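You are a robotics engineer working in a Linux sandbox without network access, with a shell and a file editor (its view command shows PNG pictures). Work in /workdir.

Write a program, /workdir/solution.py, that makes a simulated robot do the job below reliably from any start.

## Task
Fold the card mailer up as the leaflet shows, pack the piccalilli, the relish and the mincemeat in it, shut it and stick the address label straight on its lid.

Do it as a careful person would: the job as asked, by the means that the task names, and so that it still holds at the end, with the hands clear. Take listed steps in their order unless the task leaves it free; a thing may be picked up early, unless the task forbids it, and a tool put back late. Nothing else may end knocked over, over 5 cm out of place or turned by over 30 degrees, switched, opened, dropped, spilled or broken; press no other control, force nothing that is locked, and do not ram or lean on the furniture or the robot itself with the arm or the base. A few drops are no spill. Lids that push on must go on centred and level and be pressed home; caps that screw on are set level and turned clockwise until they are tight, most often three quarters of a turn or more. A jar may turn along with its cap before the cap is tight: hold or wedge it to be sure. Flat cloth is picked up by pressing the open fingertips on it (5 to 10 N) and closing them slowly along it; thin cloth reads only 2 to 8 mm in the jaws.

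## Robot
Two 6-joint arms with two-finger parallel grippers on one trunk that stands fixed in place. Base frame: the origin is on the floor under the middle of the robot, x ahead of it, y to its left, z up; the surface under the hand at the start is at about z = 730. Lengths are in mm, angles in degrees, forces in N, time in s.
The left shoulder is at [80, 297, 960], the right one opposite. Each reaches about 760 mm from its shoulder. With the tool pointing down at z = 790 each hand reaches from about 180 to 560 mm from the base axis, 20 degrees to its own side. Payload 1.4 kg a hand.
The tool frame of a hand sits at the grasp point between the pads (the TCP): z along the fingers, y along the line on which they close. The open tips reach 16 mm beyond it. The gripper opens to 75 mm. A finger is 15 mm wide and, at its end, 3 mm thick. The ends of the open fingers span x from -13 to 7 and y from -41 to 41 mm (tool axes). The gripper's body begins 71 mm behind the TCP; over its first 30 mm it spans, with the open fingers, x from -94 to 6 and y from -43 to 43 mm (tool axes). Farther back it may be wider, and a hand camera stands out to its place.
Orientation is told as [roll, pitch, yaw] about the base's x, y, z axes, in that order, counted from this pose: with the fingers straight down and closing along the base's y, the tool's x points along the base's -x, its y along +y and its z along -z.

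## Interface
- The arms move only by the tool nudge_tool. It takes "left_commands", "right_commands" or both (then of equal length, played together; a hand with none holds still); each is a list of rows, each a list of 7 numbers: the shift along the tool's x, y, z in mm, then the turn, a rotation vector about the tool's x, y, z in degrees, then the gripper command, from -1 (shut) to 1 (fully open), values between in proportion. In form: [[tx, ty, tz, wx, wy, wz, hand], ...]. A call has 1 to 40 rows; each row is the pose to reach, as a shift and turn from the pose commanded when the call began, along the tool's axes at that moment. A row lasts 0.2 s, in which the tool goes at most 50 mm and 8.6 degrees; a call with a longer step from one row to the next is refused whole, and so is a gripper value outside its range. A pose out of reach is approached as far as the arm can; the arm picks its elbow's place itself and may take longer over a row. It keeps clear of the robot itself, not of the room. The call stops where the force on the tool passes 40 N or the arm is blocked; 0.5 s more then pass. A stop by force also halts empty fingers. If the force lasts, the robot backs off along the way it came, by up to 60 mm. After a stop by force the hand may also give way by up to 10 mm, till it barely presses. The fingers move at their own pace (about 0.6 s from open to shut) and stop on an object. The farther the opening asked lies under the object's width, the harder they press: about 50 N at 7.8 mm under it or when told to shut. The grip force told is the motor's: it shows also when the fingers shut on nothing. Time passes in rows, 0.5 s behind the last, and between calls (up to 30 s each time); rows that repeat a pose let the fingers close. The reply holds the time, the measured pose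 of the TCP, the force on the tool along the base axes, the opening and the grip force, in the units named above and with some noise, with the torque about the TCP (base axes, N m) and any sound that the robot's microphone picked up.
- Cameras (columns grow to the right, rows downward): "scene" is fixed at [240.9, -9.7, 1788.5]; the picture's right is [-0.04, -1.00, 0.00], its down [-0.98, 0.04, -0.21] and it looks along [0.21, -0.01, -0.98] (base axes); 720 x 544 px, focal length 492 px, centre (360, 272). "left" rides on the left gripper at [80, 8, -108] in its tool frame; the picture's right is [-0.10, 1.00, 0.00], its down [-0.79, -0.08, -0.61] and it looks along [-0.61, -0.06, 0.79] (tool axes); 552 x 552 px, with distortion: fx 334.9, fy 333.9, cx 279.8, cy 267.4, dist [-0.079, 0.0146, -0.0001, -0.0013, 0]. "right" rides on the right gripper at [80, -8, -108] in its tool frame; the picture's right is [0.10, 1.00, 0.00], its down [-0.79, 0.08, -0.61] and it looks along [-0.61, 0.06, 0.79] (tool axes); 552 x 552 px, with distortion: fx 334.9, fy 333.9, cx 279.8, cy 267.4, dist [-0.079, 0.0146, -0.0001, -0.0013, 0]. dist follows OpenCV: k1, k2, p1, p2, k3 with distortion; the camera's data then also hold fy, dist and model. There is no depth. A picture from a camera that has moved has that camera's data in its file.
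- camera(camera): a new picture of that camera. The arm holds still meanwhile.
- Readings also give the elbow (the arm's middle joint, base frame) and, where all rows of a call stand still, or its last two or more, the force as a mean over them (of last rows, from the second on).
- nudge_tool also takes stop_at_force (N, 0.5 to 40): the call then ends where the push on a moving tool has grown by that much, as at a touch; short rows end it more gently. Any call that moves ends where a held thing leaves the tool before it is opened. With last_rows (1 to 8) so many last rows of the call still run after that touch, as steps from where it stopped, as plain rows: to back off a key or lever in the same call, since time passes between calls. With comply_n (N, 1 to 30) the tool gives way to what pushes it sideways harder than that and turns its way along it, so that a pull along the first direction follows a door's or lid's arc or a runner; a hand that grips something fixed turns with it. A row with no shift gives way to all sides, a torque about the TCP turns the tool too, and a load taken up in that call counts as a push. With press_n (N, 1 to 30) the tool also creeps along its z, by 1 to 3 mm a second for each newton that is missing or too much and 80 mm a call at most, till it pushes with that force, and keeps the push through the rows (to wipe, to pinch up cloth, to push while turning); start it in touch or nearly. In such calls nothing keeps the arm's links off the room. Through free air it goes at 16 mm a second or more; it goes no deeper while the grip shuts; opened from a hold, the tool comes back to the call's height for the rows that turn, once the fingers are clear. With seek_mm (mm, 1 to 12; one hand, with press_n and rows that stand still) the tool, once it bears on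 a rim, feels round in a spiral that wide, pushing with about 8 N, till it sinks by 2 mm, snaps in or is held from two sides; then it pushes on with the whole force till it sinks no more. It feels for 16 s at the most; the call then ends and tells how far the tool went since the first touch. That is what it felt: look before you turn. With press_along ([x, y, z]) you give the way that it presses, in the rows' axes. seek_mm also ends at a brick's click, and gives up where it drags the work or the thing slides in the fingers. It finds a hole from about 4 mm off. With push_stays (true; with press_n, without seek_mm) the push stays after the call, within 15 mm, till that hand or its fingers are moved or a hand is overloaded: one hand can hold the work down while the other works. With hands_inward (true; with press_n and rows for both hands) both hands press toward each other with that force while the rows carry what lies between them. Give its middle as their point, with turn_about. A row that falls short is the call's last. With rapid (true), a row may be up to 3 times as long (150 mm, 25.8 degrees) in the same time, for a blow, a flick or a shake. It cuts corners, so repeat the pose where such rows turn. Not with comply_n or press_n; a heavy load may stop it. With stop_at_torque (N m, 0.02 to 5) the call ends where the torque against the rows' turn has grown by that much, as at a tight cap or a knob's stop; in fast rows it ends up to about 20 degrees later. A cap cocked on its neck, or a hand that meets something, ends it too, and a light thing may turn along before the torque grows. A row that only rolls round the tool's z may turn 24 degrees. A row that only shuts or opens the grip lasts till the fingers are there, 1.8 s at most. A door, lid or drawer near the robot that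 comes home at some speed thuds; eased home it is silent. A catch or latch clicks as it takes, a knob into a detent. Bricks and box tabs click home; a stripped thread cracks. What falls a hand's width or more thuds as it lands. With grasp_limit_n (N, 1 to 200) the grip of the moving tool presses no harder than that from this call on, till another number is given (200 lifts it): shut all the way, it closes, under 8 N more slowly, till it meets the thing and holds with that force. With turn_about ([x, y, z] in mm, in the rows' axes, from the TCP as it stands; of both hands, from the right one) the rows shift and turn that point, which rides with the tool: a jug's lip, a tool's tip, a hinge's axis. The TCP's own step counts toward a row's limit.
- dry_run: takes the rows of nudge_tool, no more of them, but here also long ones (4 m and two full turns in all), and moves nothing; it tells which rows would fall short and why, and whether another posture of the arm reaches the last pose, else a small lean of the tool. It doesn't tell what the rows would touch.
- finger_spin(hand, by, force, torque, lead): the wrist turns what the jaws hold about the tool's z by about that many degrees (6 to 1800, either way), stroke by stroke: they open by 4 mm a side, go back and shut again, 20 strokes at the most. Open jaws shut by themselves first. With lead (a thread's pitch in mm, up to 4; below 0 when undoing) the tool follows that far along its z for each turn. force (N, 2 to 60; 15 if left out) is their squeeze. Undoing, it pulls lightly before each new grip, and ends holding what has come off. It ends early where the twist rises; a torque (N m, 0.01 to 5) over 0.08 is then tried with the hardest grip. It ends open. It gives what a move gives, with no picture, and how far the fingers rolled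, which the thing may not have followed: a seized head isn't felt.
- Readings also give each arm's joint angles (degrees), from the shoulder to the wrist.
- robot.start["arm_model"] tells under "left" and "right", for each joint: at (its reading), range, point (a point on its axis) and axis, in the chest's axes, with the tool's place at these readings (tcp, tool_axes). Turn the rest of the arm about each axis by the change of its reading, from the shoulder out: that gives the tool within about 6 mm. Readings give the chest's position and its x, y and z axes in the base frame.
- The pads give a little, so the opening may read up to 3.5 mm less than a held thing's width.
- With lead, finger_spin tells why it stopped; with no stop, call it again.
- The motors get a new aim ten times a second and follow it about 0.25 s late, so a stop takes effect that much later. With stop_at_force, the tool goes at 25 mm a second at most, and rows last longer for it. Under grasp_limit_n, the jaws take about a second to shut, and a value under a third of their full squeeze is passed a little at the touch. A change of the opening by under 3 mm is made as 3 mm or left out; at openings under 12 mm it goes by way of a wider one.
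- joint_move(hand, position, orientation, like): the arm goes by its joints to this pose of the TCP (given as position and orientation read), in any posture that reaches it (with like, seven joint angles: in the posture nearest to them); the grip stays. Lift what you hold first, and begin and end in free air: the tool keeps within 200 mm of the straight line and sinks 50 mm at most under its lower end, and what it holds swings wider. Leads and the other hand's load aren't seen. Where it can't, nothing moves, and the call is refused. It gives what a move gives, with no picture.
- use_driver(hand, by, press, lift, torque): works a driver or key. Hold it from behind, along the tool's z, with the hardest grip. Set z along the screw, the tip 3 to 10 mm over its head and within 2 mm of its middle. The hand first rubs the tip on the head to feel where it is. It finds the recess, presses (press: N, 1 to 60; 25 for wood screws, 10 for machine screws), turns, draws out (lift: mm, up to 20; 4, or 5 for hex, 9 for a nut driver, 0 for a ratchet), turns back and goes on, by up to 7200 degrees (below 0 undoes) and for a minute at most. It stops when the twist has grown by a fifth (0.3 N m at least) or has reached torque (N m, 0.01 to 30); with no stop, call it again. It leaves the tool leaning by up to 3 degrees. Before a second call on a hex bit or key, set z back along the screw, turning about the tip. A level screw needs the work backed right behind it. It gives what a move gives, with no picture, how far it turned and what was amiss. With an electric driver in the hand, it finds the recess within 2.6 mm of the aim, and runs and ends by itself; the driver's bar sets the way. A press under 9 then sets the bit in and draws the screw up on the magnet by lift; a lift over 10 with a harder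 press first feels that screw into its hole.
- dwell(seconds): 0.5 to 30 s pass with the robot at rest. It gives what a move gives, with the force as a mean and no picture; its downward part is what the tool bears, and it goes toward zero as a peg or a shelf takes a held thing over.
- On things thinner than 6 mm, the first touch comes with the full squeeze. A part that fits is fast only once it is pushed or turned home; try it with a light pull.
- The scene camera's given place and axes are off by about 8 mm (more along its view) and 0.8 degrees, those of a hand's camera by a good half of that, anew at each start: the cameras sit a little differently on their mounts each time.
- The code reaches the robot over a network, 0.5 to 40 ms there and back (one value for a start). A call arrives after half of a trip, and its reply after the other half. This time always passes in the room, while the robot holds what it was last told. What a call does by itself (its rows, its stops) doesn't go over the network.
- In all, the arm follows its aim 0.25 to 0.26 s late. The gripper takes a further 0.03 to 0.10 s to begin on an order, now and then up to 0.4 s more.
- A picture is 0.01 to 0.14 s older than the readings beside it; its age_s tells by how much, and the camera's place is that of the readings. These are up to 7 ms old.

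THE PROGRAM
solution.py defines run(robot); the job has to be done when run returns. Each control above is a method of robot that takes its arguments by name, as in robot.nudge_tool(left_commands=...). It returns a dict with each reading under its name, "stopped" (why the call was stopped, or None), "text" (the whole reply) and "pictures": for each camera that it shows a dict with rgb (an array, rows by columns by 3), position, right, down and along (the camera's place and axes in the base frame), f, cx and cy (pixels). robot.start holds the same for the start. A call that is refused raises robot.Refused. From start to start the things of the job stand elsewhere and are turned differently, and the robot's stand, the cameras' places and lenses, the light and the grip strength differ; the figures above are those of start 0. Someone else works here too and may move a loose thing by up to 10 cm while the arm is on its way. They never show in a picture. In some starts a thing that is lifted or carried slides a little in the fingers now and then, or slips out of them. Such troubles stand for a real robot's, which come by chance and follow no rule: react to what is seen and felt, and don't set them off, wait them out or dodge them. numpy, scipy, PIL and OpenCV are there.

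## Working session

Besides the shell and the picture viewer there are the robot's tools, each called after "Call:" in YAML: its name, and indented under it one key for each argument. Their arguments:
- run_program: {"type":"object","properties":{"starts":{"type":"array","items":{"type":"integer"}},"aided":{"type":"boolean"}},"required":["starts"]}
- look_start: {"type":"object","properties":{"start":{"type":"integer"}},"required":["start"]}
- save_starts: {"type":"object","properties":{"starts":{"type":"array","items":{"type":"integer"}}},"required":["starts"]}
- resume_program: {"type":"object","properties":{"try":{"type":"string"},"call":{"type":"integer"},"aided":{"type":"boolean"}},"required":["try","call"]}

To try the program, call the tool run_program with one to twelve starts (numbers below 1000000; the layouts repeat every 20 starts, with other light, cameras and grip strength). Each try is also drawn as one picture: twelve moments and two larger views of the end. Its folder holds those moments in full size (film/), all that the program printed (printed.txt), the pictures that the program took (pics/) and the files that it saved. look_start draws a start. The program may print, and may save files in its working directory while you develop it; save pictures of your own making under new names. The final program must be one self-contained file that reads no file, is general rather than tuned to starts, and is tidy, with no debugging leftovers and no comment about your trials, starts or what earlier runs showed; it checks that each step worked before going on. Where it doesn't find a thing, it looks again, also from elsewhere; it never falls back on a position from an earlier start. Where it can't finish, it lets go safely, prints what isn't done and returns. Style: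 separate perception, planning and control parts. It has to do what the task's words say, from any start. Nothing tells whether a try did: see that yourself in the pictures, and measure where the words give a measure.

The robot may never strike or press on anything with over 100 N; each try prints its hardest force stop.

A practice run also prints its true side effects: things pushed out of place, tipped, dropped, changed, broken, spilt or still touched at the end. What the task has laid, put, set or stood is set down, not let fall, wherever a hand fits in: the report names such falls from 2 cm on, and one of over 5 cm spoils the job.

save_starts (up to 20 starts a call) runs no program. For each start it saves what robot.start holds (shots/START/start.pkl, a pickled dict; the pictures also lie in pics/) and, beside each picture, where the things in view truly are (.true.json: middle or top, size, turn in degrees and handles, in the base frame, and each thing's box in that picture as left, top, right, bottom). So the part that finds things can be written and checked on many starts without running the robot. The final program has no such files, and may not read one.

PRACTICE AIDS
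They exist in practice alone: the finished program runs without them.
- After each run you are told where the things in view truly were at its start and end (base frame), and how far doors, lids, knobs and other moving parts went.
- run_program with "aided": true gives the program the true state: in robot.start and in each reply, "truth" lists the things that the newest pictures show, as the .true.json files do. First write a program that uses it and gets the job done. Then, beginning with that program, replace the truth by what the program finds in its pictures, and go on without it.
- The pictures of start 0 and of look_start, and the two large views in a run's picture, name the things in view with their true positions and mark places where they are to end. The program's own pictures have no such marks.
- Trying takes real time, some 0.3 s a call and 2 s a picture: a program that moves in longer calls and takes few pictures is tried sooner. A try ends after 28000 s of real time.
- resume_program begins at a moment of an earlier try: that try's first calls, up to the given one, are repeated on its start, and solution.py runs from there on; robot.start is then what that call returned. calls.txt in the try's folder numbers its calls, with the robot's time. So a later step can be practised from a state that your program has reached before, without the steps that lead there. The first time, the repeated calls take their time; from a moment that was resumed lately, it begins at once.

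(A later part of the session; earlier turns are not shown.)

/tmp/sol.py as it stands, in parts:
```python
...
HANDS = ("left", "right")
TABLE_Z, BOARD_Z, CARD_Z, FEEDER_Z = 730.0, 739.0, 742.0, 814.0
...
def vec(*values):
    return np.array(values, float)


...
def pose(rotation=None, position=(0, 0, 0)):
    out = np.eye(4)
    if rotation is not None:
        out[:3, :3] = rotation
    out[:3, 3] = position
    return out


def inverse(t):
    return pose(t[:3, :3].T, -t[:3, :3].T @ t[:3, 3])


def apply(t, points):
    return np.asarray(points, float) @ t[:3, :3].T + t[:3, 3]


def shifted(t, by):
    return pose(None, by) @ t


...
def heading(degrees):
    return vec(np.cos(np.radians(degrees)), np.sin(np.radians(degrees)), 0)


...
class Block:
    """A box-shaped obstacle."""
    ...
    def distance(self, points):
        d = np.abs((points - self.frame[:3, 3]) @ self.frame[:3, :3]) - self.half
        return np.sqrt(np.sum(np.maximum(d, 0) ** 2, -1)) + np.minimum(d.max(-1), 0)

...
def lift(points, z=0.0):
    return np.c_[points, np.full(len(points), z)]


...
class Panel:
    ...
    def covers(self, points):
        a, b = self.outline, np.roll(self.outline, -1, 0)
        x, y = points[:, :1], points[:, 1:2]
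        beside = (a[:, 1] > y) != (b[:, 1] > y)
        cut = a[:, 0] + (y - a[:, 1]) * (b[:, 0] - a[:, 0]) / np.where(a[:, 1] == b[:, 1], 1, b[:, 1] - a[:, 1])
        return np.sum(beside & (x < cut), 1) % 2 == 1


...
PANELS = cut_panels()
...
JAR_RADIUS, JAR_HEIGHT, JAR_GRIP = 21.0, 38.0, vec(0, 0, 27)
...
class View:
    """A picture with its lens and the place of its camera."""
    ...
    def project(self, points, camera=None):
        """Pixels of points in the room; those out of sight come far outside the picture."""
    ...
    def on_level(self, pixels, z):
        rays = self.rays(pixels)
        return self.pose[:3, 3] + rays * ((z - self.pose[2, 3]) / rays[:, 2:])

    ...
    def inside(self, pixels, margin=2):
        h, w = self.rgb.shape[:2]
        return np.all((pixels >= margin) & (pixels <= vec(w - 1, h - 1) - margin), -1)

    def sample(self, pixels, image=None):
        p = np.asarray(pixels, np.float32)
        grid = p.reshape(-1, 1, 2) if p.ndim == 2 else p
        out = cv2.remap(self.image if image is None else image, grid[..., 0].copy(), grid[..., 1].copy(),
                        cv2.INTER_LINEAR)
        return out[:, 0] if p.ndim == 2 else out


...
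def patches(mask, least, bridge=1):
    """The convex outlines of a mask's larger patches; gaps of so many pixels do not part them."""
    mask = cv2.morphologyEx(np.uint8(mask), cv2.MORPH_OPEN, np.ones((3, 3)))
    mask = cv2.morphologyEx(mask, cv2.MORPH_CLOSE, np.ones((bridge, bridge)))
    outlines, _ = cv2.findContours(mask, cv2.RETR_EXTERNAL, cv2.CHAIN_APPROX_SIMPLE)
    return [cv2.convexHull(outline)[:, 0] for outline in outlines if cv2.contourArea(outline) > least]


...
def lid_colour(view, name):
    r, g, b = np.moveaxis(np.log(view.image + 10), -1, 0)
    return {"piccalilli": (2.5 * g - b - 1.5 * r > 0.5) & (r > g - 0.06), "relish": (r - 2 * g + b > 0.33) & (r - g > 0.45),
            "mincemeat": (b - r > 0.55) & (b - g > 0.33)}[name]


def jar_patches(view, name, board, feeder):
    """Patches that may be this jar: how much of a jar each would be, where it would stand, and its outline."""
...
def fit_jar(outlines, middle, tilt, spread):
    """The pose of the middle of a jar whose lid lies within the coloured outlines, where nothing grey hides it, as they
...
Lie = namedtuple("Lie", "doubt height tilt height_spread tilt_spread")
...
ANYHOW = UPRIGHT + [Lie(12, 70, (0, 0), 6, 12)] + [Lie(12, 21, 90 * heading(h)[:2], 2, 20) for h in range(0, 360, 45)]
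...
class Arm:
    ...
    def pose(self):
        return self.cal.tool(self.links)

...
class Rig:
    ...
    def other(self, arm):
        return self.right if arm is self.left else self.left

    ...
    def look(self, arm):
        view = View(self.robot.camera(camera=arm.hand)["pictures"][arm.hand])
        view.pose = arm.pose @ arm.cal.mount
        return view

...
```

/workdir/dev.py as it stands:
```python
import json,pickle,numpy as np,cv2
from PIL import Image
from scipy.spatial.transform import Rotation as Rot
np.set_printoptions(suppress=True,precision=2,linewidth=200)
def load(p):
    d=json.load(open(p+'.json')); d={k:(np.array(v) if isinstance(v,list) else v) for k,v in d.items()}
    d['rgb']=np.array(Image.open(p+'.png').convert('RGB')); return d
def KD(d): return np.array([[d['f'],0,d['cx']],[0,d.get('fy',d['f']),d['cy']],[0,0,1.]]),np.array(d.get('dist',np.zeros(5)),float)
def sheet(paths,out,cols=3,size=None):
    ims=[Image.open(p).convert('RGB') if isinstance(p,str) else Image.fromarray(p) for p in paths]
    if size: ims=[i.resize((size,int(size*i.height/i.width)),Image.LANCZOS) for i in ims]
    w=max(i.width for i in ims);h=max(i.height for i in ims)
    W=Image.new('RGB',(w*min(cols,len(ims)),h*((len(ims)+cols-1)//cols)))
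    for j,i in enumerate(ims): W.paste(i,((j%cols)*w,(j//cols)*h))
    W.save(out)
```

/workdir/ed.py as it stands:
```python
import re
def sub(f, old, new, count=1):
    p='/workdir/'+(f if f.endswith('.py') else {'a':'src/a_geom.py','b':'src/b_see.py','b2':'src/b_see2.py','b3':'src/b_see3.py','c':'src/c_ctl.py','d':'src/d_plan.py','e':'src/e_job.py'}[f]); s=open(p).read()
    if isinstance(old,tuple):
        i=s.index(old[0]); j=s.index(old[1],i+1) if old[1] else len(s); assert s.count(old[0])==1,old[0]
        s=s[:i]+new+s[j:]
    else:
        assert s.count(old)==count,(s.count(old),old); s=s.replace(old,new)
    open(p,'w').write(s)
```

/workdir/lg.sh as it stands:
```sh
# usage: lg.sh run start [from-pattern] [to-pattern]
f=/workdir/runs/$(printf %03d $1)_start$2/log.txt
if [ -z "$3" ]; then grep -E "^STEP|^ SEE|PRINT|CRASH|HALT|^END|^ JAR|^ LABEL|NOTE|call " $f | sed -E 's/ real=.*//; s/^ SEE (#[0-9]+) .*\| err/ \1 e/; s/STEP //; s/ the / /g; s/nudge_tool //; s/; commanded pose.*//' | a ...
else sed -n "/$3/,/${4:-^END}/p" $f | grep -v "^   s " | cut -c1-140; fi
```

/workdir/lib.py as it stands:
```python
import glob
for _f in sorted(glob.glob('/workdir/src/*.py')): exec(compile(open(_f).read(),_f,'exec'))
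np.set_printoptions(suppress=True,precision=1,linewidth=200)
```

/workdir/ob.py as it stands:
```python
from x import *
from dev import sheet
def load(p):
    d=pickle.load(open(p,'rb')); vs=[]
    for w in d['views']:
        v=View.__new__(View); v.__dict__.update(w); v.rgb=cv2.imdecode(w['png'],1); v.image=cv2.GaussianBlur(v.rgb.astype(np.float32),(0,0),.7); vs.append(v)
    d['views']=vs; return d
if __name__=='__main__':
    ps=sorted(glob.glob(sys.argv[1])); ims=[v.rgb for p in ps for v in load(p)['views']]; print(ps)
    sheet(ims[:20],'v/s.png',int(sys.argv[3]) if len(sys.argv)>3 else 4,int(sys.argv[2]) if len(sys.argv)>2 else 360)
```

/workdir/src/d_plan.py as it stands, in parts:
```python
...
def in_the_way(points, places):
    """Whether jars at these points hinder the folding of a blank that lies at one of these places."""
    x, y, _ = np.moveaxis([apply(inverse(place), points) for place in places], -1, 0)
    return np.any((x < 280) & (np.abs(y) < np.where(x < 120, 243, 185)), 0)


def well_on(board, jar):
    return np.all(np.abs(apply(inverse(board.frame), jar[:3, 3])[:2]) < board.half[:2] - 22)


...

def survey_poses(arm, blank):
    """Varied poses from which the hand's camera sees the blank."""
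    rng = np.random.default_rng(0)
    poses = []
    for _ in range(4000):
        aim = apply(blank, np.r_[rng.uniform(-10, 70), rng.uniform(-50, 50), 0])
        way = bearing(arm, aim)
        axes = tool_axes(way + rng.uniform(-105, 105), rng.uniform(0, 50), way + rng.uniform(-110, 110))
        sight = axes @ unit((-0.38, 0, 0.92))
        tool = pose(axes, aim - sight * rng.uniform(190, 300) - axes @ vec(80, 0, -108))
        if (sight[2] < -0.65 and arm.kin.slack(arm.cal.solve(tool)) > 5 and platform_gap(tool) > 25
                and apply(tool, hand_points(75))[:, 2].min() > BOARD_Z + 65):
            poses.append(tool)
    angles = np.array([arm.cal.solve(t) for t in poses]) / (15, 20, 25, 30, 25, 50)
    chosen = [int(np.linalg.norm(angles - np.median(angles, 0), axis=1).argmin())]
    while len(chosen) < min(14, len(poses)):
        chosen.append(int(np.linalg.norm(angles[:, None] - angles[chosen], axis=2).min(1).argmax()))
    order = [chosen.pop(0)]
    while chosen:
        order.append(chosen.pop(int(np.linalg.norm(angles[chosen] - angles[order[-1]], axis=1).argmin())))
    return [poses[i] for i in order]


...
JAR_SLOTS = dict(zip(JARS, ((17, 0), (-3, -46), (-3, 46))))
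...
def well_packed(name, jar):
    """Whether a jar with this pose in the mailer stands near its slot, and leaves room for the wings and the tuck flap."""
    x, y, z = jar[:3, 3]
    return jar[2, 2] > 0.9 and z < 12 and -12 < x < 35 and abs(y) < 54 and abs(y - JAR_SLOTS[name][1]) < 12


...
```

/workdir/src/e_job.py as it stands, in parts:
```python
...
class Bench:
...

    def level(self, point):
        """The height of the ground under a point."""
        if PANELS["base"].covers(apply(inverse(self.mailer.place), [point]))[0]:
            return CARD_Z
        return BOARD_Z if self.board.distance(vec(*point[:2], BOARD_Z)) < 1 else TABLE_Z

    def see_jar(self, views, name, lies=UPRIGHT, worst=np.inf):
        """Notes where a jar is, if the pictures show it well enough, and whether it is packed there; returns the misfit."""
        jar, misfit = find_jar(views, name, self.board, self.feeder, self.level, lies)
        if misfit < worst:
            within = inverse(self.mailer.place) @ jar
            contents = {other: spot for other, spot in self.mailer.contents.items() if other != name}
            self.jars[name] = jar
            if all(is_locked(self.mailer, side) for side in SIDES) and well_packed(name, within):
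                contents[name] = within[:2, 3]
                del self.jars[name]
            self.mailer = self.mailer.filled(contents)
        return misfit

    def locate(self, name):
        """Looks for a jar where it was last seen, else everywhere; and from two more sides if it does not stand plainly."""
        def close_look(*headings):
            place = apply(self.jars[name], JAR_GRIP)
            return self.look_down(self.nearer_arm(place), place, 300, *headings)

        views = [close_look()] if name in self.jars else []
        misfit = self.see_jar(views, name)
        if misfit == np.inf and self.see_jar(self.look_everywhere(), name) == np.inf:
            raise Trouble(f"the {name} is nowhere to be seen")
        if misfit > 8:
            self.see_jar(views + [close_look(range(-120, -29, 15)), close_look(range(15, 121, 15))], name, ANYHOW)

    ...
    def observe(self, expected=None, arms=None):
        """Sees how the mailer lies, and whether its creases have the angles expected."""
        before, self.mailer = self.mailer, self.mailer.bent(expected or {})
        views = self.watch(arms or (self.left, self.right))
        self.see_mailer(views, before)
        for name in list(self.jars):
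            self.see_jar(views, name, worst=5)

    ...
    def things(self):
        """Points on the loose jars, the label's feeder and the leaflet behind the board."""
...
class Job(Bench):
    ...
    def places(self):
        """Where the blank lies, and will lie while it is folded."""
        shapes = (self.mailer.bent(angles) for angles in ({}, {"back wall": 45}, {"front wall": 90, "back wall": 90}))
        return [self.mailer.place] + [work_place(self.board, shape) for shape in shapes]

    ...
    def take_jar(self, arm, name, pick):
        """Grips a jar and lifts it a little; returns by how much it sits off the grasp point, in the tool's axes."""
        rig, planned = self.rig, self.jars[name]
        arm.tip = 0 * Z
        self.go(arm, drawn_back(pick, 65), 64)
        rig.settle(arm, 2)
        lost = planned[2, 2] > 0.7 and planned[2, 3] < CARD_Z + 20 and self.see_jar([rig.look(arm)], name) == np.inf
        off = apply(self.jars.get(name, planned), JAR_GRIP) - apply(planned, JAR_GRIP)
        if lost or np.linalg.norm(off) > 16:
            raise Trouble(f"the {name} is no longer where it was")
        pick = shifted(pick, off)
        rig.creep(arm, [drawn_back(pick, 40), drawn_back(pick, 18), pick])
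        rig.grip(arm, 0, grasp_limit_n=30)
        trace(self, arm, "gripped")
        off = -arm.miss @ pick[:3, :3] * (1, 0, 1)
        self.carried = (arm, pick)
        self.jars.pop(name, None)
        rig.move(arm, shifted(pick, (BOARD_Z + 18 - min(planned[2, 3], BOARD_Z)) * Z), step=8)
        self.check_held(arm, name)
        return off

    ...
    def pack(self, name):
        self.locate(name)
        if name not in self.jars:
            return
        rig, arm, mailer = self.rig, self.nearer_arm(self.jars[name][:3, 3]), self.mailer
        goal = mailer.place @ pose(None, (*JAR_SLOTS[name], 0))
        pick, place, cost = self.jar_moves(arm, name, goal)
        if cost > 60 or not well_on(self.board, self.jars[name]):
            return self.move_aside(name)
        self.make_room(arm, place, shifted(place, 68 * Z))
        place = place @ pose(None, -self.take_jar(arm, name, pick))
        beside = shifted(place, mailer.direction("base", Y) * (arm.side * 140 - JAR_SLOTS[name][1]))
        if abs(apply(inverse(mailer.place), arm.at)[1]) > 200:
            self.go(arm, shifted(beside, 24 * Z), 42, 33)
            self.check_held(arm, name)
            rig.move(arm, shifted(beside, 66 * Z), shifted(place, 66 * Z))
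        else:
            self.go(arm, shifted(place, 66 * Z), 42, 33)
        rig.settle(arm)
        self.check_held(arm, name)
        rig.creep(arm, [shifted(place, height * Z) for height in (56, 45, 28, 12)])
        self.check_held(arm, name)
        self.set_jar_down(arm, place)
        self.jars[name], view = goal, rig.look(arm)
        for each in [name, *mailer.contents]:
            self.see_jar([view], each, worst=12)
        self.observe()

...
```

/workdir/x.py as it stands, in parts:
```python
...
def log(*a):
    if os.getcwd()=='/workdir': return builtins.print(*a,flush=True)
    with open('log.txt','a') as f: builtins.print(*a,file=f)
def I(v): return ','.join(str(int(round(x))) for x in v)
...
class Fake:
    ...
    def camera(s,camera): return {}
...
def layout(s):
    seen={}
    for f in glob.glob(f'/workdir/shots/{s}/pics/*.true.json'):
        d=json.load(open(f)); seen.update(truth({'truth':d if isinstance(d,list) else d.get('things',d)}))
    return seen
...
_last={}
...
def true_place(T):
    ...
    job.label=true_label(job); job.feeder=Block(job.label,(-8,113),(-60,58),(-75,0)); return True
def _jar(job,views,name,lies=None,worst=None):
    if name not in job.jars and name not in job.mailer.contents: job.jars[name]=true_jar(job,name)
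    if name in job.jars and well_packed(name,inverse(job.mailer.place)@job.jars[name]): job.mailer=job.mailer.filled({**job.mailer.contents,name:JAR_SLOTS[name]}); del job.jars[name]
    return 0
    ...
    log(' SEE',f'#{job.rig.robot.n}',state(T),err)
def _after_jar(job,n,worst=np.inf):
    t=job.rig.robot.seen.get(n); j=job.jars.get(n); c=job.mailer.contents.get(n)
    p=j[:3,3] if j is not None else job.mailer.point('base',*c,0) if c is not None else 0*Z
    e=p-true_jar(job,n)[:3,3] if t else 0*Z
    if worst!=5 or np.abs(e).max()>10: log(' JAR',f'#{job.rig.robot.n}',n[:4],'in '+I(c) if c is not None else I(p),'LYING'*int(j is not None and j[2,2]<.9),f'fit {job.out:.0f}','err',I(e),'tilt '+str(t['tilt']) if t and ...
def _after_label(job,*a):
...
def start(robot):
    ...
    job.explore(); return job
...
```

```bash
cd /workdir && ls runs/080_start32/pics | head -8; python - <<'E'
import sys,glob; sys.path.insert(0,'/workdir')
from dev import sheet
import cv2
from lib import *
L=sorted(glob.glob('/workdir/runs/080_start32/pics/*left.png'))[1:4]
ims=[cv2.imread(p)[:,:,::-1] for p in L]
sheet(ims,'/workdir/v/s.png',3,360)
E
```

```text
000_left.json
000_left.png
000_right.json
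000_right.png
000_scene.json
000_scene.png
002_scene.json
002_scene.png
```

View /workdir/v/s.png

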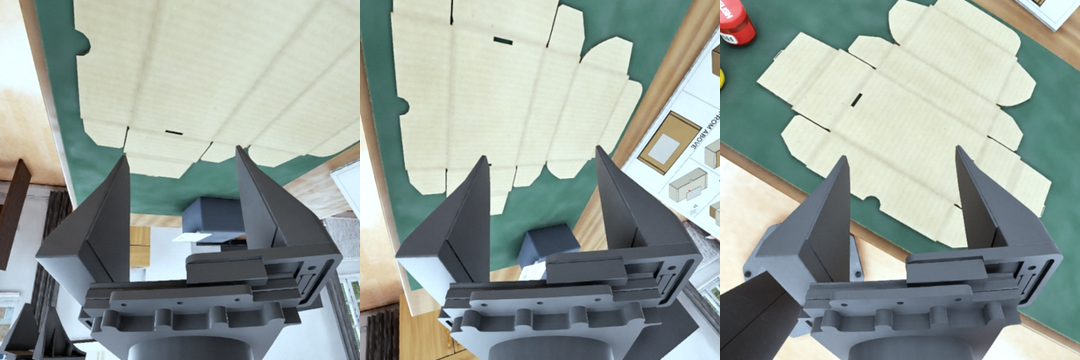

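Call:
save_starts:
  starts: [200,201,202,203,204,205,206,207,208,209,210,211,212,213,214,215,216,217,218,219]

```text
shots/200: start.pkl, pics/000_scene.true.json, pics/000_right.true.json, pics/000_left.true.json
shots/201: start.pkl, pics/000_scene.true.json, pics/000_right.true.json, pics/000_left.true.json
shots/202: start.pkl, pics/000_scene.true.json, pics/000_right.true.json, pics/000_left.true.json
shots/203: start.pkl, pics/000_scene.true.json, pics/000_right.true.json, pics/000_left.true.json
shots/204: start.pkl, pics/000_scene.true.json, pics/000_right.true.json, pics/000_left.true.json
shots/205: start.pkl, pics/000_scene.true.json, pics/000_right.true.json, pics/000_left.true.json
shots/206: start.pkl, pics/000_scene.true.json, pics/000_right.true.json, pics/000_left.true.json
shots/207: start.pkl, pics/000_scene.true.json, pics/000_right.true.json, pics/000_left.true.json
shots/208: start.pkl, pics/000_scene.true.json, pics/000_right.true.json, pics/000_left.true.json
shots/209: start.pkl, pics/000_scene.true.json, pics/000_right.true.json, pics/000_left.true.json
shots/210: start.pkl, pics/000_scene.true.json, pics/000_right.true.json, pics/000_left.true.json
shots/211: start.pkl, pics/000_scene.true.json, pics/000_right.true.json, pics/000_left.true.json
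shots/212: start.pkl, pics/000_scene.true.json, pics/000_right.true.json, pics/000_left.true.json
shots/213: start.pkl, pics/000_scene.true.json, pics/000_right.true.json, pics/000_left.true.json
shots/214: start.pkl, pics/000_scene.true.json, pics/000_right.true.json, pics/000_left.true.json
shots/215: start.pkl, pics/000_scene.true.json, pics/000_right.true.json, pics/000_left.true.json
shots/216: start.pkl, pics/000_scene.true.json, pics/000_right.true.json, pics/000_left.true.json
shots/217: start.pkl, pics/000_scene.true.json, pics/000_right.true.json, pics/000_left.true.json
shots/218: start.pkl, pics/000_scene.true.json, pics/000_right.true.json, pics/000_left.true.json
shots/219: start.pkl, pics/000_scene.true.json, pics/000_right.true.json, pics/000_left.true.json
```

Call:
save_starts:
  starts: [220,221,222,223,224,225,226,227,228,229,230,231,232,233,234,235,236,237,238,32]

```text
shots/220: start.pkl, pics/000_scene.true.json, pics/000_right.true.json, pics/000_left.true.json
shots/221: start.pkl, pics/000_scene.true.json, pics/000_right.true.json, pics/000_left.true.json
shots/222: start.pkl, pics/000_scene.true.json, pics/000_right.true.json, pics/000_left.true.json
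shots/223: start.pkl, pics/000_scene.true.json, pics/000_right.true.json, pics/000_left.true.json
shots/224: start.pkl, pics/000_scene.true.json, pics/000_right.true.json, pics/000_left.true.json
shots/225: start.pkl, pics/000_scene.true.json, pics/000_right.true.json, pics/000_left.true.json
shots/226: start.pkl, pics/000_scene.true.json, pics/000_right.true.json, pics/000_left.true.json
shots/227: start.pkl, pics/000_scene.true.json, pics/000_right.true.json, pics/000_left.true.json
shots/228: start.pkl, pics/000_scene.true.json, pics/000_right.true.json, pics/000_left.true.json
shots/229: start.pkl, pics/000_scene.true.json, pics/000_right.true.json, pics/000_left.true.json
shots/230: start.pkl, pics/000_scene.true.json, pics/000_right.true.json, pics/000_left.true.json
shots/231: start.pkl, pics/000_scene.true.json, pics/000_right.true.json, pics/000_left.true.json
shots/232: start.pkl, pics/000_scene.true.json, pics/000_right.true.json, pics/000_left.true.json
shots/233: start.pkl, pics/000_scene.true.json, pics/000_right.true.json, pics/000_left.true.json
shots/234: start.pkl, pics/000_scene.true.json, pics/000_right.true.json, pics/000_left.true.json
shots/235: start.pkl, pics/000_scene.true.json, pics/000_right.true.json, pics/000_left.true.json
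shots/236: start.pkl, pics/000_scene.true.json, pics/000_right.true.json, pics/000_left.true.json
shots/237: start.pkl, pics/000_scene.true.json, pics/000_right.true.json, pics/000_left.true.json
shots/238: start.pkl, pics/000_scene.true.json, pics/000_right.true.json, pics/000_left.true.json
shots/32: start.pkl, pics/000_scene.true.json, pics/000_right.true.json, pics/000_left.true.json
```

```bash
cd /workdir && cat > col.py <<'E'
from x import *
rows=[]
for d in sorted(glob.glob('shots/*'),key=lambda p:int(p[6:])):
    s=int(d[6:]); st=pickle.load(open(d+'/start.pkl','rb')); T=layout(s); P=true_place(T)
    for cam in('left','right','scene'):
        v=View(st['pictures'][cam]); raw=np.float32(st['pictures'][cam]['rgb']) if len(sys.argv)<2 else v.image
        def col(pts,test):
            px=v.project(apply(P,pts)); ok=v.inside(px)&((px[:,1]<230)|(cam=='scene')); c=v.sample(px,raw)[ok]; c=c[test(c)]
            return np.median(c,0) if len(c)>8 else np.full(3,np.nan)
        card=col(lift(np.mgrid[-85:190:8,-65:65:8].reshape(2,-1).T),lambda c:(c[:,0]>110)&(c[:,0]>c[:,2]+8))
        g=np.mgrid[-110:240:10,-400:400:10].reshape(2,-1).T; g=g[(np.abs(g[:,1])>230)|((g[:,0]>120)&(np.abs(g[:,1])>150))]
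        green=col(lift(g),lambda c:(c[:,1]>c[:,0]*1.1))
        grey=np.median(raw[400:520,170:380].reshape(-1,3),0) if cam!='scene' else np.full(3,np.nan)
        rows.append((s,cam,card,green,grey))
pickle.dump(rows,open('v/col.pkl','wb'))
ch=lambda c:np.log([c[0]/c[1],c[2]/c[1]])
for kind in('hand','scene'):
    R=[r for r in rows if (r[1]=='scene')==(kind=='scene')]
    for i,n in((2,'card'),(3,'green'),(4,'grey')):
        A=np.array([np.r_[r[i][1],100*ch(r[i])] for r in R]); A=A[np.isfinite(A[:,0])]
        if len(A): print(kind,n,len(A),*[np.percentile(A[:,k],[0,5,50,95,100]).round(0) for k in range(3)])
for r in sorted([r for r in rows if np.isfinite(r[2][0])],key=lambda r:r[2][0]/r[2][1])[:6]: print(r)
E
python col.py
```

```text
hand card 100 [160. 173. 198. 226. 249.] [-3.  2. 10. 16. 20.] [-38. -34. -22. -15.  -9.]
hand green 120 [ 69.  80. 103. 135. 152.] [-45. -40. -29. -22. -16.] [-33. -30. -21. -12.  -9.]
hand grey 120 [ 71.  85. 100. 135. 174.] [-13.  -6.   3.  10.  14.] [-18. -11.  -3.   5.  10.]
scene card 60 [155. 163. 189. 214. 225.] [ 5.  7. 11. 15. 16.] [-35. -33. -23. -15. -11.]
scene green 60 [ 70.  70.  89. 109. 116.] [-40. -38. -30. -24. -22.] [-32. -30. -22. -13.  -7.]
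(32, 'left', array([234.7, 242.7, 222.6], dtype=float32), array([ 78.4, 123.3, 113.2], dtype=float32), array([115., 131., 145.], dtype=float32))
(211, 'right', array([235.8, 232.7, 207.4], dtype=float32), array([ 95.6, 142.7, 126.2], dtype=float32), array([129., 141., 144.], dtype=float32))
(229, 'left', array([229.1, 225.3, 193.1], dtype=float32), array([ 65.9, 102.2,  85. ], dtype=float32), array([ 96., 105., 108.], dtype=float32))
(17, 'right', array([222.8, 218.9, 187.8], dtype=float32), array([102. , 141.3, 118.6], dtype=float32), array([120., 124., 122.], dtype=float32))
(9, 'right', array([254.7, 249.1, 190.6], dtype=float32), array([119.9, 151.6, 117.8], dtype=float32), array([142., 131., 121.], dtype=float32))
(222, 'right', array([188.6, 184.2, 150. ], dtype=float32), array([ 71.3, 106.9,  93. ], dtype=float32), array([88., 96., 98.], dtype=float32))
```

```bash
cd /workdir && python - <<'E'
from x import *
rows=pickle.load(open('v/col.pkl','rb'))
ch=lambda c:100*np.log([c[0]/c[1],c[2]/c[1]])
R=[r for r in rows if r[1]!='scene' and np.isfinite(r[2][0])]
C=np.array([ch(r[2]) for r in R]); G=np.array([ch(r[4]) for r in R]); L=np.array([r[2][1] for r in R])
for k in range(2):
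    A=np.c_[G[:,k],L-200,np.ones(len(L))]; w=np.linalg.lstsq(A,C[:,k],rcond=None)[0]; print(w.round(2).tolist(),C[:,k].std(),(C[:,k]-A@w).std(),(C[:,k]-G[:,k]).std(),np.percentile(C[:,k]-.7*G[:,k],[0,5,50,95,100]))
for s in (32,20):
  for h in HANDS:
    A=np.array([np.r_[g[1],ch(g)] for p in sorted(glob.glob(f'runs/080_start{s}/pics/*{h}.png'))[:30] for g in [np.median(cv2.imread(p)[400:520,170:380,::-1].reshape(-1,3),0)]]); print(s,h,len(A),A[0],A.mean(0),A.std(0))
E
grep -n "is_card\|is_green\|\.image\|\.rgb" src/b_see2.py src/e_job.py src/c_ctl.py; cat src/b_see2.py | grep -v '^$'
```

```text
[0.54, -0.08, 8.59] 3.8656707 1.8247566888105997 3.1742322 [-3.4  4.6  8.3 12.1 14. ]
[0.79, 0.13, -20.75] 5.574319 2.848004997636345 3.710715 [-31.6 -27.7 -21.3 -15.3 -13. ]
32 left 30 [131.  -13.   10.2] [ 97.1 -10.8   9.1] [19.9  4.3  2.9]
32 right 30 [121.    3.3   1.6] [97.   3.   0.3] [22.   5.9  2.8]
20 left 30 [82.   5.9 -5. ] [59.   9.5 -9.3] [17.2  4.3  3.3]
20 right 30 [92.   6.3 -4.4] [87.8  6.2 -7.2] [16.4  3.   1.6]
src/b_see2.py:44:        logs = np.log(view.image + 10)
src/b_see2.py:48:        sample = over_board & is_card(view.image)
src/b_see2.py:51:        green = is_green(view.image) & (redness < -0.15)
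src/b_see2.py:52:        pale = (warmth < least) & (view.image.min(2) > 150)
src/b_see2.py:58:        shape = np.zeros(np.array(self.view.rgb.shape[:2]) // 3, np.uint8)
# ----------------------------------------------------------------------
# Seeing how the mailer lies and how far it is folded
# ----------------------------------------------------------------------
NAMES = list(PANELS)
def hangs_on(name, other):
    return name is not None and (name == other or hangs_on(PANELS[name].parent, other))
def panel_edges():
    """Points along all cuts and creases: their panels, places, directions, outward directions, and which are creases."""
    found = []
    for index, (name, panel) in enumerate(PANELS.items()):
        points, tangents = along_outline(panel.outline, 5.0, 5.0)
        outward = tangents[:, ::-1] * (1, -1)
        outward *= np.where(panel.covers(points + 0.3 * outward), -1, 1)[:, None]
        def on_crease(child):
            return (np.abs((points - child.hinge[:2]) @ child.outward[:2]) < 1) & child.covers(points + child.outward[:2])
        free = ~np.any([on_crease(child) & (child.parent == name) for child in PANELS.values()], 0)
        found.append([part[free] for part in (np.full(len(points), index), lift(points, -THICK / 2), lift(tangents),
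                                              lift(outward), on_crease(panel) & (index > 0))])
    return [np.concatenate(part) for part in zip(*found)]
def panel_chart():
    cells = np.mgrid[-260:260, -260:260].reshape(2, -1).T + 0.5
    return np.max([(index + 1) * panel.covers(cells) for index, panel in enumerate(PANELS.values())], 0).reshape(520, 520) - 1
class Sight:
    """A picture of the mailer, ready to be compared with a model of it."""
    EDGES, CHART = panel_edges(), panel_chart()
    PARENTS = np.array([NAMES.index(panel.parent or "base") for panel in PANELS.values()])
    def __init__(self, view, board):
        self.view, self.shift = view, np.zeros(3)
        logs = np.log(view.image + 10)
        warmth, redness = logs[..., 0] - logs[..., 2], logs[..., 0] - logs[..., 1]
        ground = view.ground(BOARD_Z)
        over_board = board.distance(ground) < 1
        sample = over_board & is_card(view.image)
        least = 0.55 * np.percentile(warmth[sample], 15) if sample.any() else 0.2
        brown = (warmth > least) & (redness > 0) & (redness < 0.65 * warmth)
        green = is_green(view.image) & (redness < -0.15)
        pale = (warmth < least) & (view.image.min(2) > 150)
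        self.layers = np.dstack([logs, np.float32(brown) - np.float32(green | pale)])
        evidence = np.float32(brown & over_board) - np.float32(green | pale)
        self.evidence = cv2.resize(evidence, None, fx=1 / 3, fy=1 / 3, interpolation=cv2.INTER_AREA)
    def shape(self, mailer):
        shape = np.zeros(np.array(self.view.rgb.shape[:2]) // 3, np.uint8)
        corners = [apply(mailer.frames[name], lift(panel.outline, -THICK / 2)) for name, panel in PANELS.items()]
        pixels = (self.view.project(np.vstack(corners) + self.shift) - 1) / 3
        for part in np.split(pixels, np.cumsum([len(c) for c in corners])[:-1]):
            if part.min() > -3000:
                cv2.fillPoly(shape, [np.round(part * 16).astype(np.int32)], 1, shift=4)
        return shape
    def depths(self, frames, eye, points):
        """How far along the line of sight to each point, as a share of it, each panel is met."""
        starts = np.einsum("kj,kji->ki", eye - frames[:, :3, 3], frames[:, :3, :3])
        rays = (points - eye) @ frames[:, :3, :3]
        share = -(starts[:, 2:] + THICK / 2) / np.where(rays[..., 2] == 0, 1e-9, rays[..., 2])
        cells = np.clip(starts[:, None, :2] + share[..., None] * rays[..., :2] + 260, 0, 519).astype(int)
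        return np.where((self.CHART[cells[..., 0], cells[..., 1]] == np.arange(len(frames))[:, None]) & (share > 0), share, np.inf)
    def edges(self, mailer):
        """The model's edges in view: their panels, points, directions along and across, and which have card behind them."""
        frames, eye = np.array(list(mailer.frames.values())), self.view.pose[:3, 3] - self.shift
        owner, *flat, crease = self.EDGES
        points, along, outward = (np.einsum("nij,nj->ni", frames[owner, :3, :3], v) for v in flat)
        points += frames[owner, :3, 3]
        normal, beside, rays = frames[owner, :3, 2], frames[self.PARENTS[owner], :3, 2], points - eye
        outward = np.where(crease[:, None], outward - normal - beside, outward)
        across = np.cross(rays, along)
        across *= (np.sign(np.sum(across * outward, 1)) / np.linalg.norm(across, axis=1))[:, None]
        bulge = np.where(crease, np.minimum(np.sum(across * outward, 1), 1), np.abs(np.sum(across * normal, 1)))
        points += across * (bulge * THICK / 2)[:, None]
        ridge = (np.sum(normal * beside, 1) < 0.8) & (np.maximum(np.sum(rays * normal, 1), np.sum(rays * beside, 1)) > 0)
        met = self.depths(frames, eye, points + across).min(0)
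        seen = (ridge | ~crease) & (met > 1.012)
        return owner[seen], points[seen], along[seen], across[seen], np.isfinite(met[seen])
    def match(self, mailer, reach):
        """The model's edges, with how far off the picture's edge lies at each and how well it agrees."""
        owner, points, along, across, backed = self.edges(mailer)
        pixels, ahead, aside = self.view.project(np.array([points, points + along, points + across]) + self.shift)
        ahead, aside = ahead - pixels, aside - pixels
        scale = np.maximum(np.linalg.norm(aside, axis=1), 1e-3)
        steps = np.arange(-reach - 3, reach + 4)
        lines = pixels[:, None] + steps[:, None] * (aside / scale[:, None])[:, None]
        layers = sum(self.view.sample(lines + by * ahead[:, None], self.layers) for by in (-2.3, 0, 2.3)) / 3
        rise = np.linalg.norm(layers[:, 2:, :3] - layers[:, :-2, :3], axis=2)
        a, b, c = rise[:, 1:-3], rise[:, 2:-2], rise[:, 3:-1]
        inner, outer = layers[:, :-6, 3], layers[:, 6:, 3]
        fitting = np.where(backed[:, None], 0.6 * (outer > 0.3), np.interp(outer, (-1, 0, 1), (1, 0.6, 0.6)))
        merit = np.clip(b / 0.2 - 0.15, 0, 1) * ((b >= a) & (b > c) & (inner > 0.3)) * fitting
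        merit *= 1 - 0.5 * (steps[3:-3] / reach) ** 2
        rows, at = np.arange(len(points)), merit.argmax(1)
        a, b, c = a[rows, at], b[rows, at], c[rows, at]
        off = (at - reach + np.clip(0.5 * (a - c) / np.minimum(a - 2 * b + c, -1e-6), -0.5, 0.5)) / scale
        known = self.view.inside(pixels, 4) & (np.abs(layers[:, reach:reach + 7, 3]).max(1) > 0.5)
        return [part[known] for part in (owner, points, across, off, merit[rows, at])]
    def score(self, mailer, reach=2):
        return np.sum(self.match(mailer, reach)[-1] - 0.25) + 0.12 * np.sum(self.evidence * self.shape(mailer))
class MailerFit:
    """Fits the mailer's place and the angles of its creases to pictures."""
    MOVES = np.array([[hangs_on(name, other) for other in NAMES[1:]] for name in NAMES])
    def __init__(self, views, board):
        self.sights = [Sight(view, board) for view in views]
    def score(self, mailer, reach=2):
        return sum(sight.score(mailer, reach) for sight in self.sights)
    def refine(self, start, reaches=(10, 7, 5, 3, 3)):
        """The model nearby whose edges lie best on those of the pictures."""
        spread = np.r_[12, 12, 4, np.full(len(NAMES) - 1, 5.0), np.full(3 * len(self.sights), 0.7)]
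        mailer, x = start, np.zeros(len(spread))
        x[len(NAMES) + 2:] = np.ravel([sight.shift for sight in self.sights])
        for reach in reaches:
            pivots = np.array([mailer.place[:3, 3]] + [mailer.point(name, *PANELS[name].hinge) for name in NAMES[1:]])
            axes = np.radians([Z] + [mailer.direction(name, PANELS[name].axis) for name in NAMES[1:]])
            parts = []
            for index, sight in enumerate(self.sights):
                owner, points, across, off, merit = sight.match(mailer, reach)
                turning = np.einsum("nkj,nj->nk", np.cross(axes, points[:, None] - pivots), across)
                turning[:, 1:] *= self.MOVES[owner]
                parts.append((np.c_[across[:, :2], turning, np.kron(np.eye(len(self.sights))[index], across)], off, merit))
            slopes, off, merit = (np.concatenate(part) for part in zip(*parts))
            step = np.zeros(len(x))
            for width in np.geomspace(reach, reach / 4, 4):
                weight = 0.2 * merit / (1 + ((off - slopes @ step) / width) ** 2) ** 2
                step = np.linalg.solve(slopes.T * weight @ slopes + np.diag(spread ** -2), slopes.T * weight @ off - x / spread ** 2)
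            x += step
            mailer = Mailer(shifted(start.place @ flat_pose(0, 0, x[2]), (*x[:2], 0)),
                            {name: start.angles[name] + more for name, more in zip(NAMES[1:], x[3:])}, start.contents)
            for sight, shift in zip(self.sights, x[len(NAMES) + 2:].reshape(-1, 3)):
                sight.shift = shift.copy()
        return mailer
    def best(self, mailer, rivals, count=2):
        """The mailer, or one of its rivals if that fits clearly better."""
        shifts, top = [sight.shift for sight in self.sights], self.score(mailer) + 2
        for rival in sorted(rivals, key=lambda rival: -self.score(rival, 4))[:count]:
            rival = self.refine(rival)
            if self.score(rival) > top:
                mailer, shifts, top = rival, [sight.shift for sight in self.sights], self.score(rival)
            for sight, shift in zip(self.sights, shifts):
                sight.shift = shift
        return mailer
    def displaced(self, mailer):
        """The places, up to a hand's length away, at which the mailer would cover most card and least of the board."""
        cloud = mailer.cloud()[::6] - mailer.place[:3, 3]
        spots = mailer.place[:3, 3] + lift(np.mgrid[-108:109:12, -108:109:12].reshape(2, -1).T)
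        found = []
        for yaw in range(-24, 25, 8):
            points = spots[:, None] + cloud @ turn(Z, yaw).T
            votes = sum(sight.view.sample((sight.view.project(points) - 1) / 3, sight.evidence) for sight in self.sights)
            found.append(mailer.moved(pose(turn(Z, yaw) @ mailer.place[:3, :3], spots[votes.sum(1).argmax()])))
        return found
    def find(self, guesses):
        """The model that fits best, from these guesses and from all that differ from them by one fold."""
        mailer = self.best(self.refine(squared(guesses[0])), guesses[1:])
        mailer = self.best(mailer, self.displaced(mailer))
        for side in SIDES:
            mailer = self.best(mailer, [mailer.bent(side_angles(side, *roll)) for roll in SIDE_SHAPES], 1)
        for name, angles in CREASE_RANGES.items():
            if name not in held_square(mailer):
                mailer = self.best(mailer, [mailer.bent({name: angle}) for angle in angles], 1)
        return squared(self.refine(squared(mailer), (3, 3)))
SIDE_SHAPES = [(outer, roll) for outer in range(0, 71, 10) for roll in range(0, 2 * outer + 21, 20)] + [(90, 180)]
CREASE_RANGES = {"back wall": range(0, 97, 4), "front wall": range(0, 97, 8), "lid": range(-44, 96, 4),
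                 "tuck flap": range(-10, 111, 8),
                 **{f"{side} {part}": range(-9, 100, 9) for side in SIDES for part in ("lid wing", "front ear", "back ear")}}
def side_angles(side, outer, roll):
    return {side + " outer wall": outer, side + " wall top": roll / 2, side + " inner wall": roll / 2}
def is_locked(mailer, side):
    """A side wall stays upright only if it is locked."""
    return mailer.angles[side + " outer wall"] > 78
def held_square(mailer):
    parts = ("outer wall", "wall top", "inner wall", "front ear", "back ear")
    names = [f"{side} {part}" for side in SIDES if is_locked(mailer, side) for part in parts]
    return names and names + ["front wall", "back wall"]
def squared(mailer):
    """The mailer with all that its locked side walls hold at right angles, and the lid's slope kept."""
    angles = dict.fromkeys(held_square(mailer), 90.0)
    return mailer.bent({**angles, "lid": mailer.angles["lid"] + mailer.angles["back wall"] - 90} if angles else {})
```

```bash
cd /workdir && python - <<'E'
from ob import *
ims=[]
for n in ('0380','0393','0414','0435'):
    d=load(f'runs/080_start20/jar{n}.pkl'); v=d['views'][0]; im=v.rgb.copy()
    c=v.project(apply(d['D'],vec(*d['seen']['mincemeat']['centre'])))
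    for sh,pl,p in jar_patches(v,'mincemeat',d['board'],None): cv2.polylines(im,[p],True,(255,0,255),1)
    x,y=np.clip(c,80,470).astype(int); cv2.circle(im,tuple(c.astype(int)),2,(255,255,0),-1); ims.append(im[y-80:y+80,x-80:x+80])
sheet(ims,'v/s.png',4,320)
E
sh lg.sh 80 21 "STEP raise the front edge #135" "SEE" | head
```

```text
STEP raise the front edge #135 t=304 real=408 cpu=14
  pinched t=320 r -38,-38,1 m -1,-3,1 F 1,-1,-28 w65 M334,-126,740
  rolled t=324 r -34,-36,0 m 3,-1,0 F 0,0,-26 w53 
 SEE #149 M334,-126,740 y-90 t0  | err 0,1,0 
```

View /workdir/v/s.png

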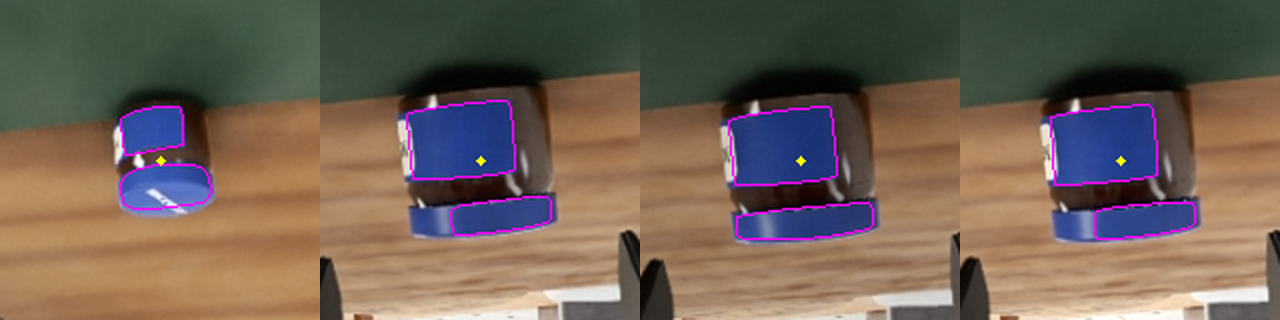

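```bash
cd /workdir && cp -r src src_080 && python - <<'E'
from ed import sub
# ---- colour balance
sub('b','''    """A picture with its lens and the place of its camera."""

    def __init__(self, data):
        self.rgb = np.asarray(data["rgb"])
''','''    """A picture, rid of a colour cast, with its lens and the place of its camera."""

    def __init__(self, data, cast=(1, 1, 1)):
        self.rgb = np.uint8(np.minimum(np.asarray(data["rgb"]) / cast, 255 / max(cast)) + 0.5)
''')
sub('b','''def is_green(rgb):''','''def colour_cast(rgb):
    """The cast of a picture from a hand, by the grey gripper that fills its lower part."""
    grey = (np.median(np.asarray(rgb)[400:520, 170:380], (0, 1)) / (1.03, 1, 0.97) + 1) ** 0.7
    return grey / grey.mean()


def is_green(rgb):''')
sub('b','(r > 1.0 * g) & (r < 1.5 * g) & (g > 1.08 * b)','(r > 0.97 * g) & (r < 1.5 * g) & (g > 1.07 * b)')
sub('c','''        view = View(self.robot.camera(camera=arm.hand)["pictures"][arm.hand])
''','''        picture = self.robot.camera(camera=arm.hand)["pictures"][arm.hand]
        arm.casts.append(colour_cast(picture["rgb"]))
        view = View(picture, np.mean(arm.casts[:30], 0))
''')
sub('c','''        self.opening = 75.0
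''','''        self.casts = [colour_cast(start["pictures"][hand]["rgb"])]
        self.opening = 75.0
''')
# ---- jars
sub('b3',('def jar_patches','def fit_jar'),'''def jar_patches(view, name, board, feeder):
    """Patches that may be this jar, each joined with its neighbours: how much of a jar each would be, where it would
    stand, and its outline."""
    found, parts = [], patches(lid_colour(view, name), 40, 7)
    for part in parts:
        ray = view.on_level(part, BOARD_Z + 28).mean(0) - view.pose[:3, 3]
        radius = JAR_RADIUS * view.f[0] / np.linalg.norm(ray)
        near = [other for other in parts if np.linalg.norm(other.mean(0) - part.mean(0)) < 1.6 * radius]
        patch = cv2.convexHull(np.vstack(near))[:, 0]
        place, share = view.on_level(patch, BOARD_Z + 28).mean(0), cv2.contourArea(patch) / (np.pi * radius ** 2)
        clear = board.distance(place) < 170 and not (feeder and feeder.distance(place) < 30)
        if 0.15 < share < 6 and ray @ view.pose[:3, 2] > 0 and clear:
            found.append((min(share, 1 / share + 0.3), place, patch))
    return found


''')
sub('b3','(b - r > 0.55) & (b - g > 0.33)','(b - r > 0.45) & (b - g > 0.3)')
sub('b3',('Lie = namedtuple','LABEL = mirrored'),'''Lie = namedtuple("Lie", "doubt height tilt height_spread tilt_spread")


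def jar_lies(point, board, mailer, fallen):
    """The ways in which a jar may rest near a point: on the level, askew over the board's edge, or fallen."""
    x, y, _ = apply(inverse(board.frame), point)
    beyond = np.abs([x, y]) - board.half[:2]
    inside = PANELS["base"].covers(apply(inverse(mailer.place), [point]))[0]
    level = CARD_Z if inside else BOARD_Z if beyond.max() < 8 else TABLE_Z
    lies = [Lie(0, level + 19, (0, 0), 1.2, 0.5), Lie(6, level + 19, (0, 0), 2, 12)]
    if -15 < beyond.max() < 35:
        outward = board.frame[:3, beyond.argmax()] * np.sign((x, y)[beyond.argmax()])
        lies.append(Lie(1, TABLE_Z + 25, 20 * np.cross(Z, outward)[:2], 1.2, 2))
    if fallen:
        lies += [Lie(12, level + 70, (0, 0), 6, 12)] + [Lie(12, level + 21, 90 * heading(h)[:2], 2, 20) for h in range(0, 360, 45)]
    return lies


def find_jar(views, name, board, feeder, mailer, fallen):
    """The pose of a jar's foot and its misfit, or None."""
    found = [(*max(each, key=lambda f: f[0]), view) for view in views for each in [jar_patches(view, name, board, feeder)] if each]
    if not found:
        return None, np.inf
    most, place, *_ = max(found, key=lambda f: f[0])
    outlines = [(view, patch) for share, spot, patch, view in found if share > 0.6 * most and np.linalg.norm(spot - place) < 90]
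    place = fit_jar(outlines, place - 9 * Z, (0, 0), vec(99, 99, 2, 0.5, 0.5))[0][:3, 3]
    best, least = None, np.inf
    for doubt, height, tilt, up, tip in jar_lies(place, board, mailer, fallen):
        if doubt < least:
            jar, misfit = fit_jar(outlines, vec(*place[:2], height), tilt, vec(99, 99, up, tip, tip))
            if misfit + doubt < least:
                best, least = jar @ pose(None, -JAR_HEIGHT / 2 * Z), misfit + doubt
    return best if best[2, 2] < 0.7 else pose(None, apply(best, JAR_GRIP) - JAR_GRIP), least + 30 * max(0.7 - most, 0)


''')
E
cat > fj.py <<'E'
from ob import *
def tj(d,n): return apply(d['D'],vec(*d['seen'][n]['centre'])-19*Z)
E=[]
for r in sorted(glob.glob(sys.argv[1])):
    out=[]
    for p in sorted(glob.glob(r+'/jar*')):
        d=load(p); n=d['args'][0]
        if d['board'] is None: continue
        f=Block(d['label'],(-8,113),(-60,58),(-75,0)); j,m=find_jar(d['views'],n,d['board'],f,d['mailer'],False)
        e=np.full(3,99) if j is None else j[:3,3]-tj(d,n); E.append(np.abs(e).max())
        if np.abs(e).max()>4.4 or m>9: out.append(f'{p[-8:-4]}{n[0]}:{I(e)}({m:.0f})')
    print(r[5:],' '.join(out))
print(len(E),np.percentile(E,[50,90,100]))
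E
python - <<'E'
from ed import sub
sub('ob.py',"v.rgb=cv2.imdecode(w['png'],1);","v.rgb=cv2.imdecode(w['png'],1); c=colour_cast(v.rgb) if int(p.split('runs/')[1][:3])<82 else np.ones(3); v.rgb=np.uint8(np.minimum(v.rgb/c,255/max(c))+.5);")
E
OMP_NUM_THREADS=1 python fj.py 'runs/080_*'; cat fm.py
```

```text
from ob import *
def draw(fit,m,h=330):
    out=[]
    for s in fit.sights:
        im=cv2.resize(s.view.rgb,None,fx=2,fy=2,interpolation=cv2.INTER_CUBIC)
        o,p,a,off,mer=s.match(m,2)
        for q,k in zip(s.view.project(p+s.shift)*2+.5,mer): cv2.circle(im,tuple(np.round(q*8).astype(int).tolist()),14,(0,60,255) if k>.25 else (255,0,0),-1,cv2.LINE_AA,3)
        out.append(im[:2*h])
    return out
def one(p):
    d=load(p); t0=time.time(); fit=MailerFit(d['views'],d['board']); m=fit.find([d['mailer'],d['args'][0]]); T=d['fresh']; A=true_angles(T)
    e=untwist(inverse(d['D']@true_place(T))@m.place)[[0,1,5]].round(1) if 'M' in T else None
    s=' '.join(f"{ab(n)}={m.angles[n]:.0f}"+(f"/{A[n]:.0f}" if n in A else '?') for n in NAMES[1:] if abs(m.angles[n]-A.get(n,d['mailer'].angles[n]))>5 and n not in held_square(m))
    if s or e is None or np.abs(e).max()>2.6 or len(sys.argv)<5 and '*' not in sys.argv[1]: print(p[5:-4].replace('_start','/').replace('mailer',''),e,f'sc{fit.score(m):.0f}',s,f'{time.time()-t0:.1f}s',flush=True)
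    return draw(fit,m)
if __name__=='__main__':
    ims=[i for g in sys.argv[1:] for p in sorted(glob.glob(g)) for i in one(p)]
    sheet(ims[-6:],'v/s.png',2,800)Traceback (most recent call last):
  File "/workdir/fj.py", line 1, in <module>
    from ob import *
  File "/workdir/ob.py", line 1, in <module>
    from x import *
  File "/workdir/x.py", line 3, in <module>
    import lib
  File "/workdir/lib.py", line 2, in <module>
    for _f in sorted(glob.glob('/workdir/src/*.py')): exec(compile(open(_f).read(),_f,'exec'))
                                                      ~~~~^^^^^^^^^^^^^^^^^^^^^^^^^^^^^^^^^^^^
  File "/workdir/src/e_job.py", line 7, in <module>
    class Bench:
    ...<306 lines>...
            self.observe()
  File "/workdir/src/e_job.py", line 101, in Bench
    def see_jar(self, views, name, lies=UPRIGHT, worst=np.inf):
                                        ^^^^^^^
NameError: name 'UPRIGHT' is not defined
```

```bash
cd /workdir && python - <<'E'
from ed import sub
sub('e',('    def level(self, point):','            within = inverse'),'''    def see_jar(self, views, name, fallen=False, worst=np.inf, beyond=0.0):
        """Notes where a jar is, and whether it is packed there, if the pictures show it well enough and beyond this
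        distance from where it was; returns the misfit."""
        jar, misfit = find_jar(views, name, self.board, self.feeder, self.mailer, fallen)
        if misfit < worst and not (beyond and np.linalg.norm((jar - self.jars[name])[:3, 3]) < beyond):
''')
sub('e','''        if misfit > 8:
            self.see_jar(views + [close_look(range(-120, -29, 15)), close_look(range(15, 121, 15))], name, ANYHOW)''',
'''        if misfit > 8 and name in self.jars:
            self.see_jar(views + [close_look(range(-120, -29, 15)), close_look(range(15, 121, 15))], name, fallen=True)''')
sub('e','self.see_jar(views, name, worst=5)','self.see_jar(views, name, worst=5, beyond=50)')
sub('e','''        lost = planned[2, 2] > 0.7 and planned[2, 3] < CARD_Z + 20 and self.see_jar([rig.look(arm)], name) == np.inf
''','''        standing = planned[2, 2] > 0.7 and planned[2, 3] < CARD_Z + 20
        lost = standing and self.see_jar([rig.look(arm)], name, worst=25) == np.inf
''')
sub('e','''        if cost > 60 or not well_on(self.board, self.jars[name]):''','''        if cost > 60 or over_edge(self.board, self.jars[name][:3, 3]):''')
sub('d',('def well_on','def survey_poses'),'''def beyond_edge(board, points):
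    return (np.abs(apply(inverse(board.frame), points)) - board.half)[..., :2].max(-1)


def over_edge(board, points):
    """Whether jars at these points may stand askew over the board's edge."""
    return np.abs(beyond_edge(board, points) - 4) < 26


def free_spot(arm, jar, board, places, things):
    """A place near a jar, on the board or just beside one of its ends, that is handy for the arm and out of the way."""
    (a, b, top) = board.half
    spots = apply(board.frame, lift(np.mgrid[45 - a:a - 35:10, -b - 55:b + 60:10].reshape(2, -1).T, top))
    spots[beyond_edge(board, spots) > 0, 2] = TABLE_Z
    spots = spots[np.abs(beyond_edge(board, spots) - 4) > 38]
    spots = spots[~in_the_way(spots, [shifted(place, side * 15 * Y) for place in places for side in (-1, 1)])]
    gaps = np.linalg.norm(spots[:, None, :2] - things[::3, :2], axis=2).min(1)
    x, y, _ = apply(inverse(places[-1]), spots).T
    reach = np.linalg.norm(spots[:, :2] - arm.kin.base[:2], axis=1)
    cost = (np.linalg.norm(spots - jar[:3, 3], axis=1) + np.maximum(75 - gaps, 0) ** 2 + 150 * ((x < 135) & (np.abs(y) < 320))
            + 5 * np.maximum(np.abs(reach - 370) - 90, 0) + 250 * (spots[:, 2] < BOARD_Z - 4))
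    return pose(None, spots[cost.argmin()])


''')
sub('d','abs(y) < 54 and abs(y - JAR_SLOTS[name][1]) < 12','abs(y) < 56 and abs(y - JAR_SLOTS[name][1]) < 12')
sub('x.py','def _jar(job,views,name,lies=None,worst=None):','def _jar(job,views,name,**k):')
sub('x.py','def _after_jar(job,n,worst=np.inf):','def _after_jar(job,n,worst=np.inf,**k):')
sub('x.py',"if worst!=5 or np.abs(e).max()>10: log(","if worst!=5 or (np.abs(e).max()>10 and _last.get(n)!=I(e)): _last[n]=I(e); log(")
E
OMP_NUM_THREADS=1 python fj.py 'runs/080_*'; python - <<'E'
from x import *
T=[]
for s in range(20):
    v=View(pickle.load(open(f'shots/{s}/start.pkl','rb'))['pictures']['scene']); P=true_place(layout(s))
    g=np.mgrid[300:-150:-3,400:640:3]; pts=np.dstack([g[0],g[1],0*g[0]-12]); im=v.sample(v.project(apply(P,pts))); im[::4,37]=(255,0,255); T.append(im)
cv2.imwrite('v/s.png',np.vstack([np.hstack(T[:10]),np.hstack(T[10:])])[:,:,::-1])
E
```

```text
080_start20 0071m:-11,0,2(4) 0393m:12,-1,-5(1) 0414m:17,-1,-5(2) 0435m:9,-1,-2(3)
080_start21 
080_start24 0412r:0,1,1(15)
080_start30 0098r:2,0,0(22)
080_start32 
080_start34 0141m:-8,2,0(2) 0479m:0,6,0(0) 0482m:-2,5,-1(1)
080_start36 
080_start37 0070m:-12,0,3(4)
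122 [ 1.46  3.16 16.71][ WARN:0@0.773] global loadsave.cpp:1063 imwrite_ Unsupported depth image for selected encoder is fallbacked to CV_8U.
```

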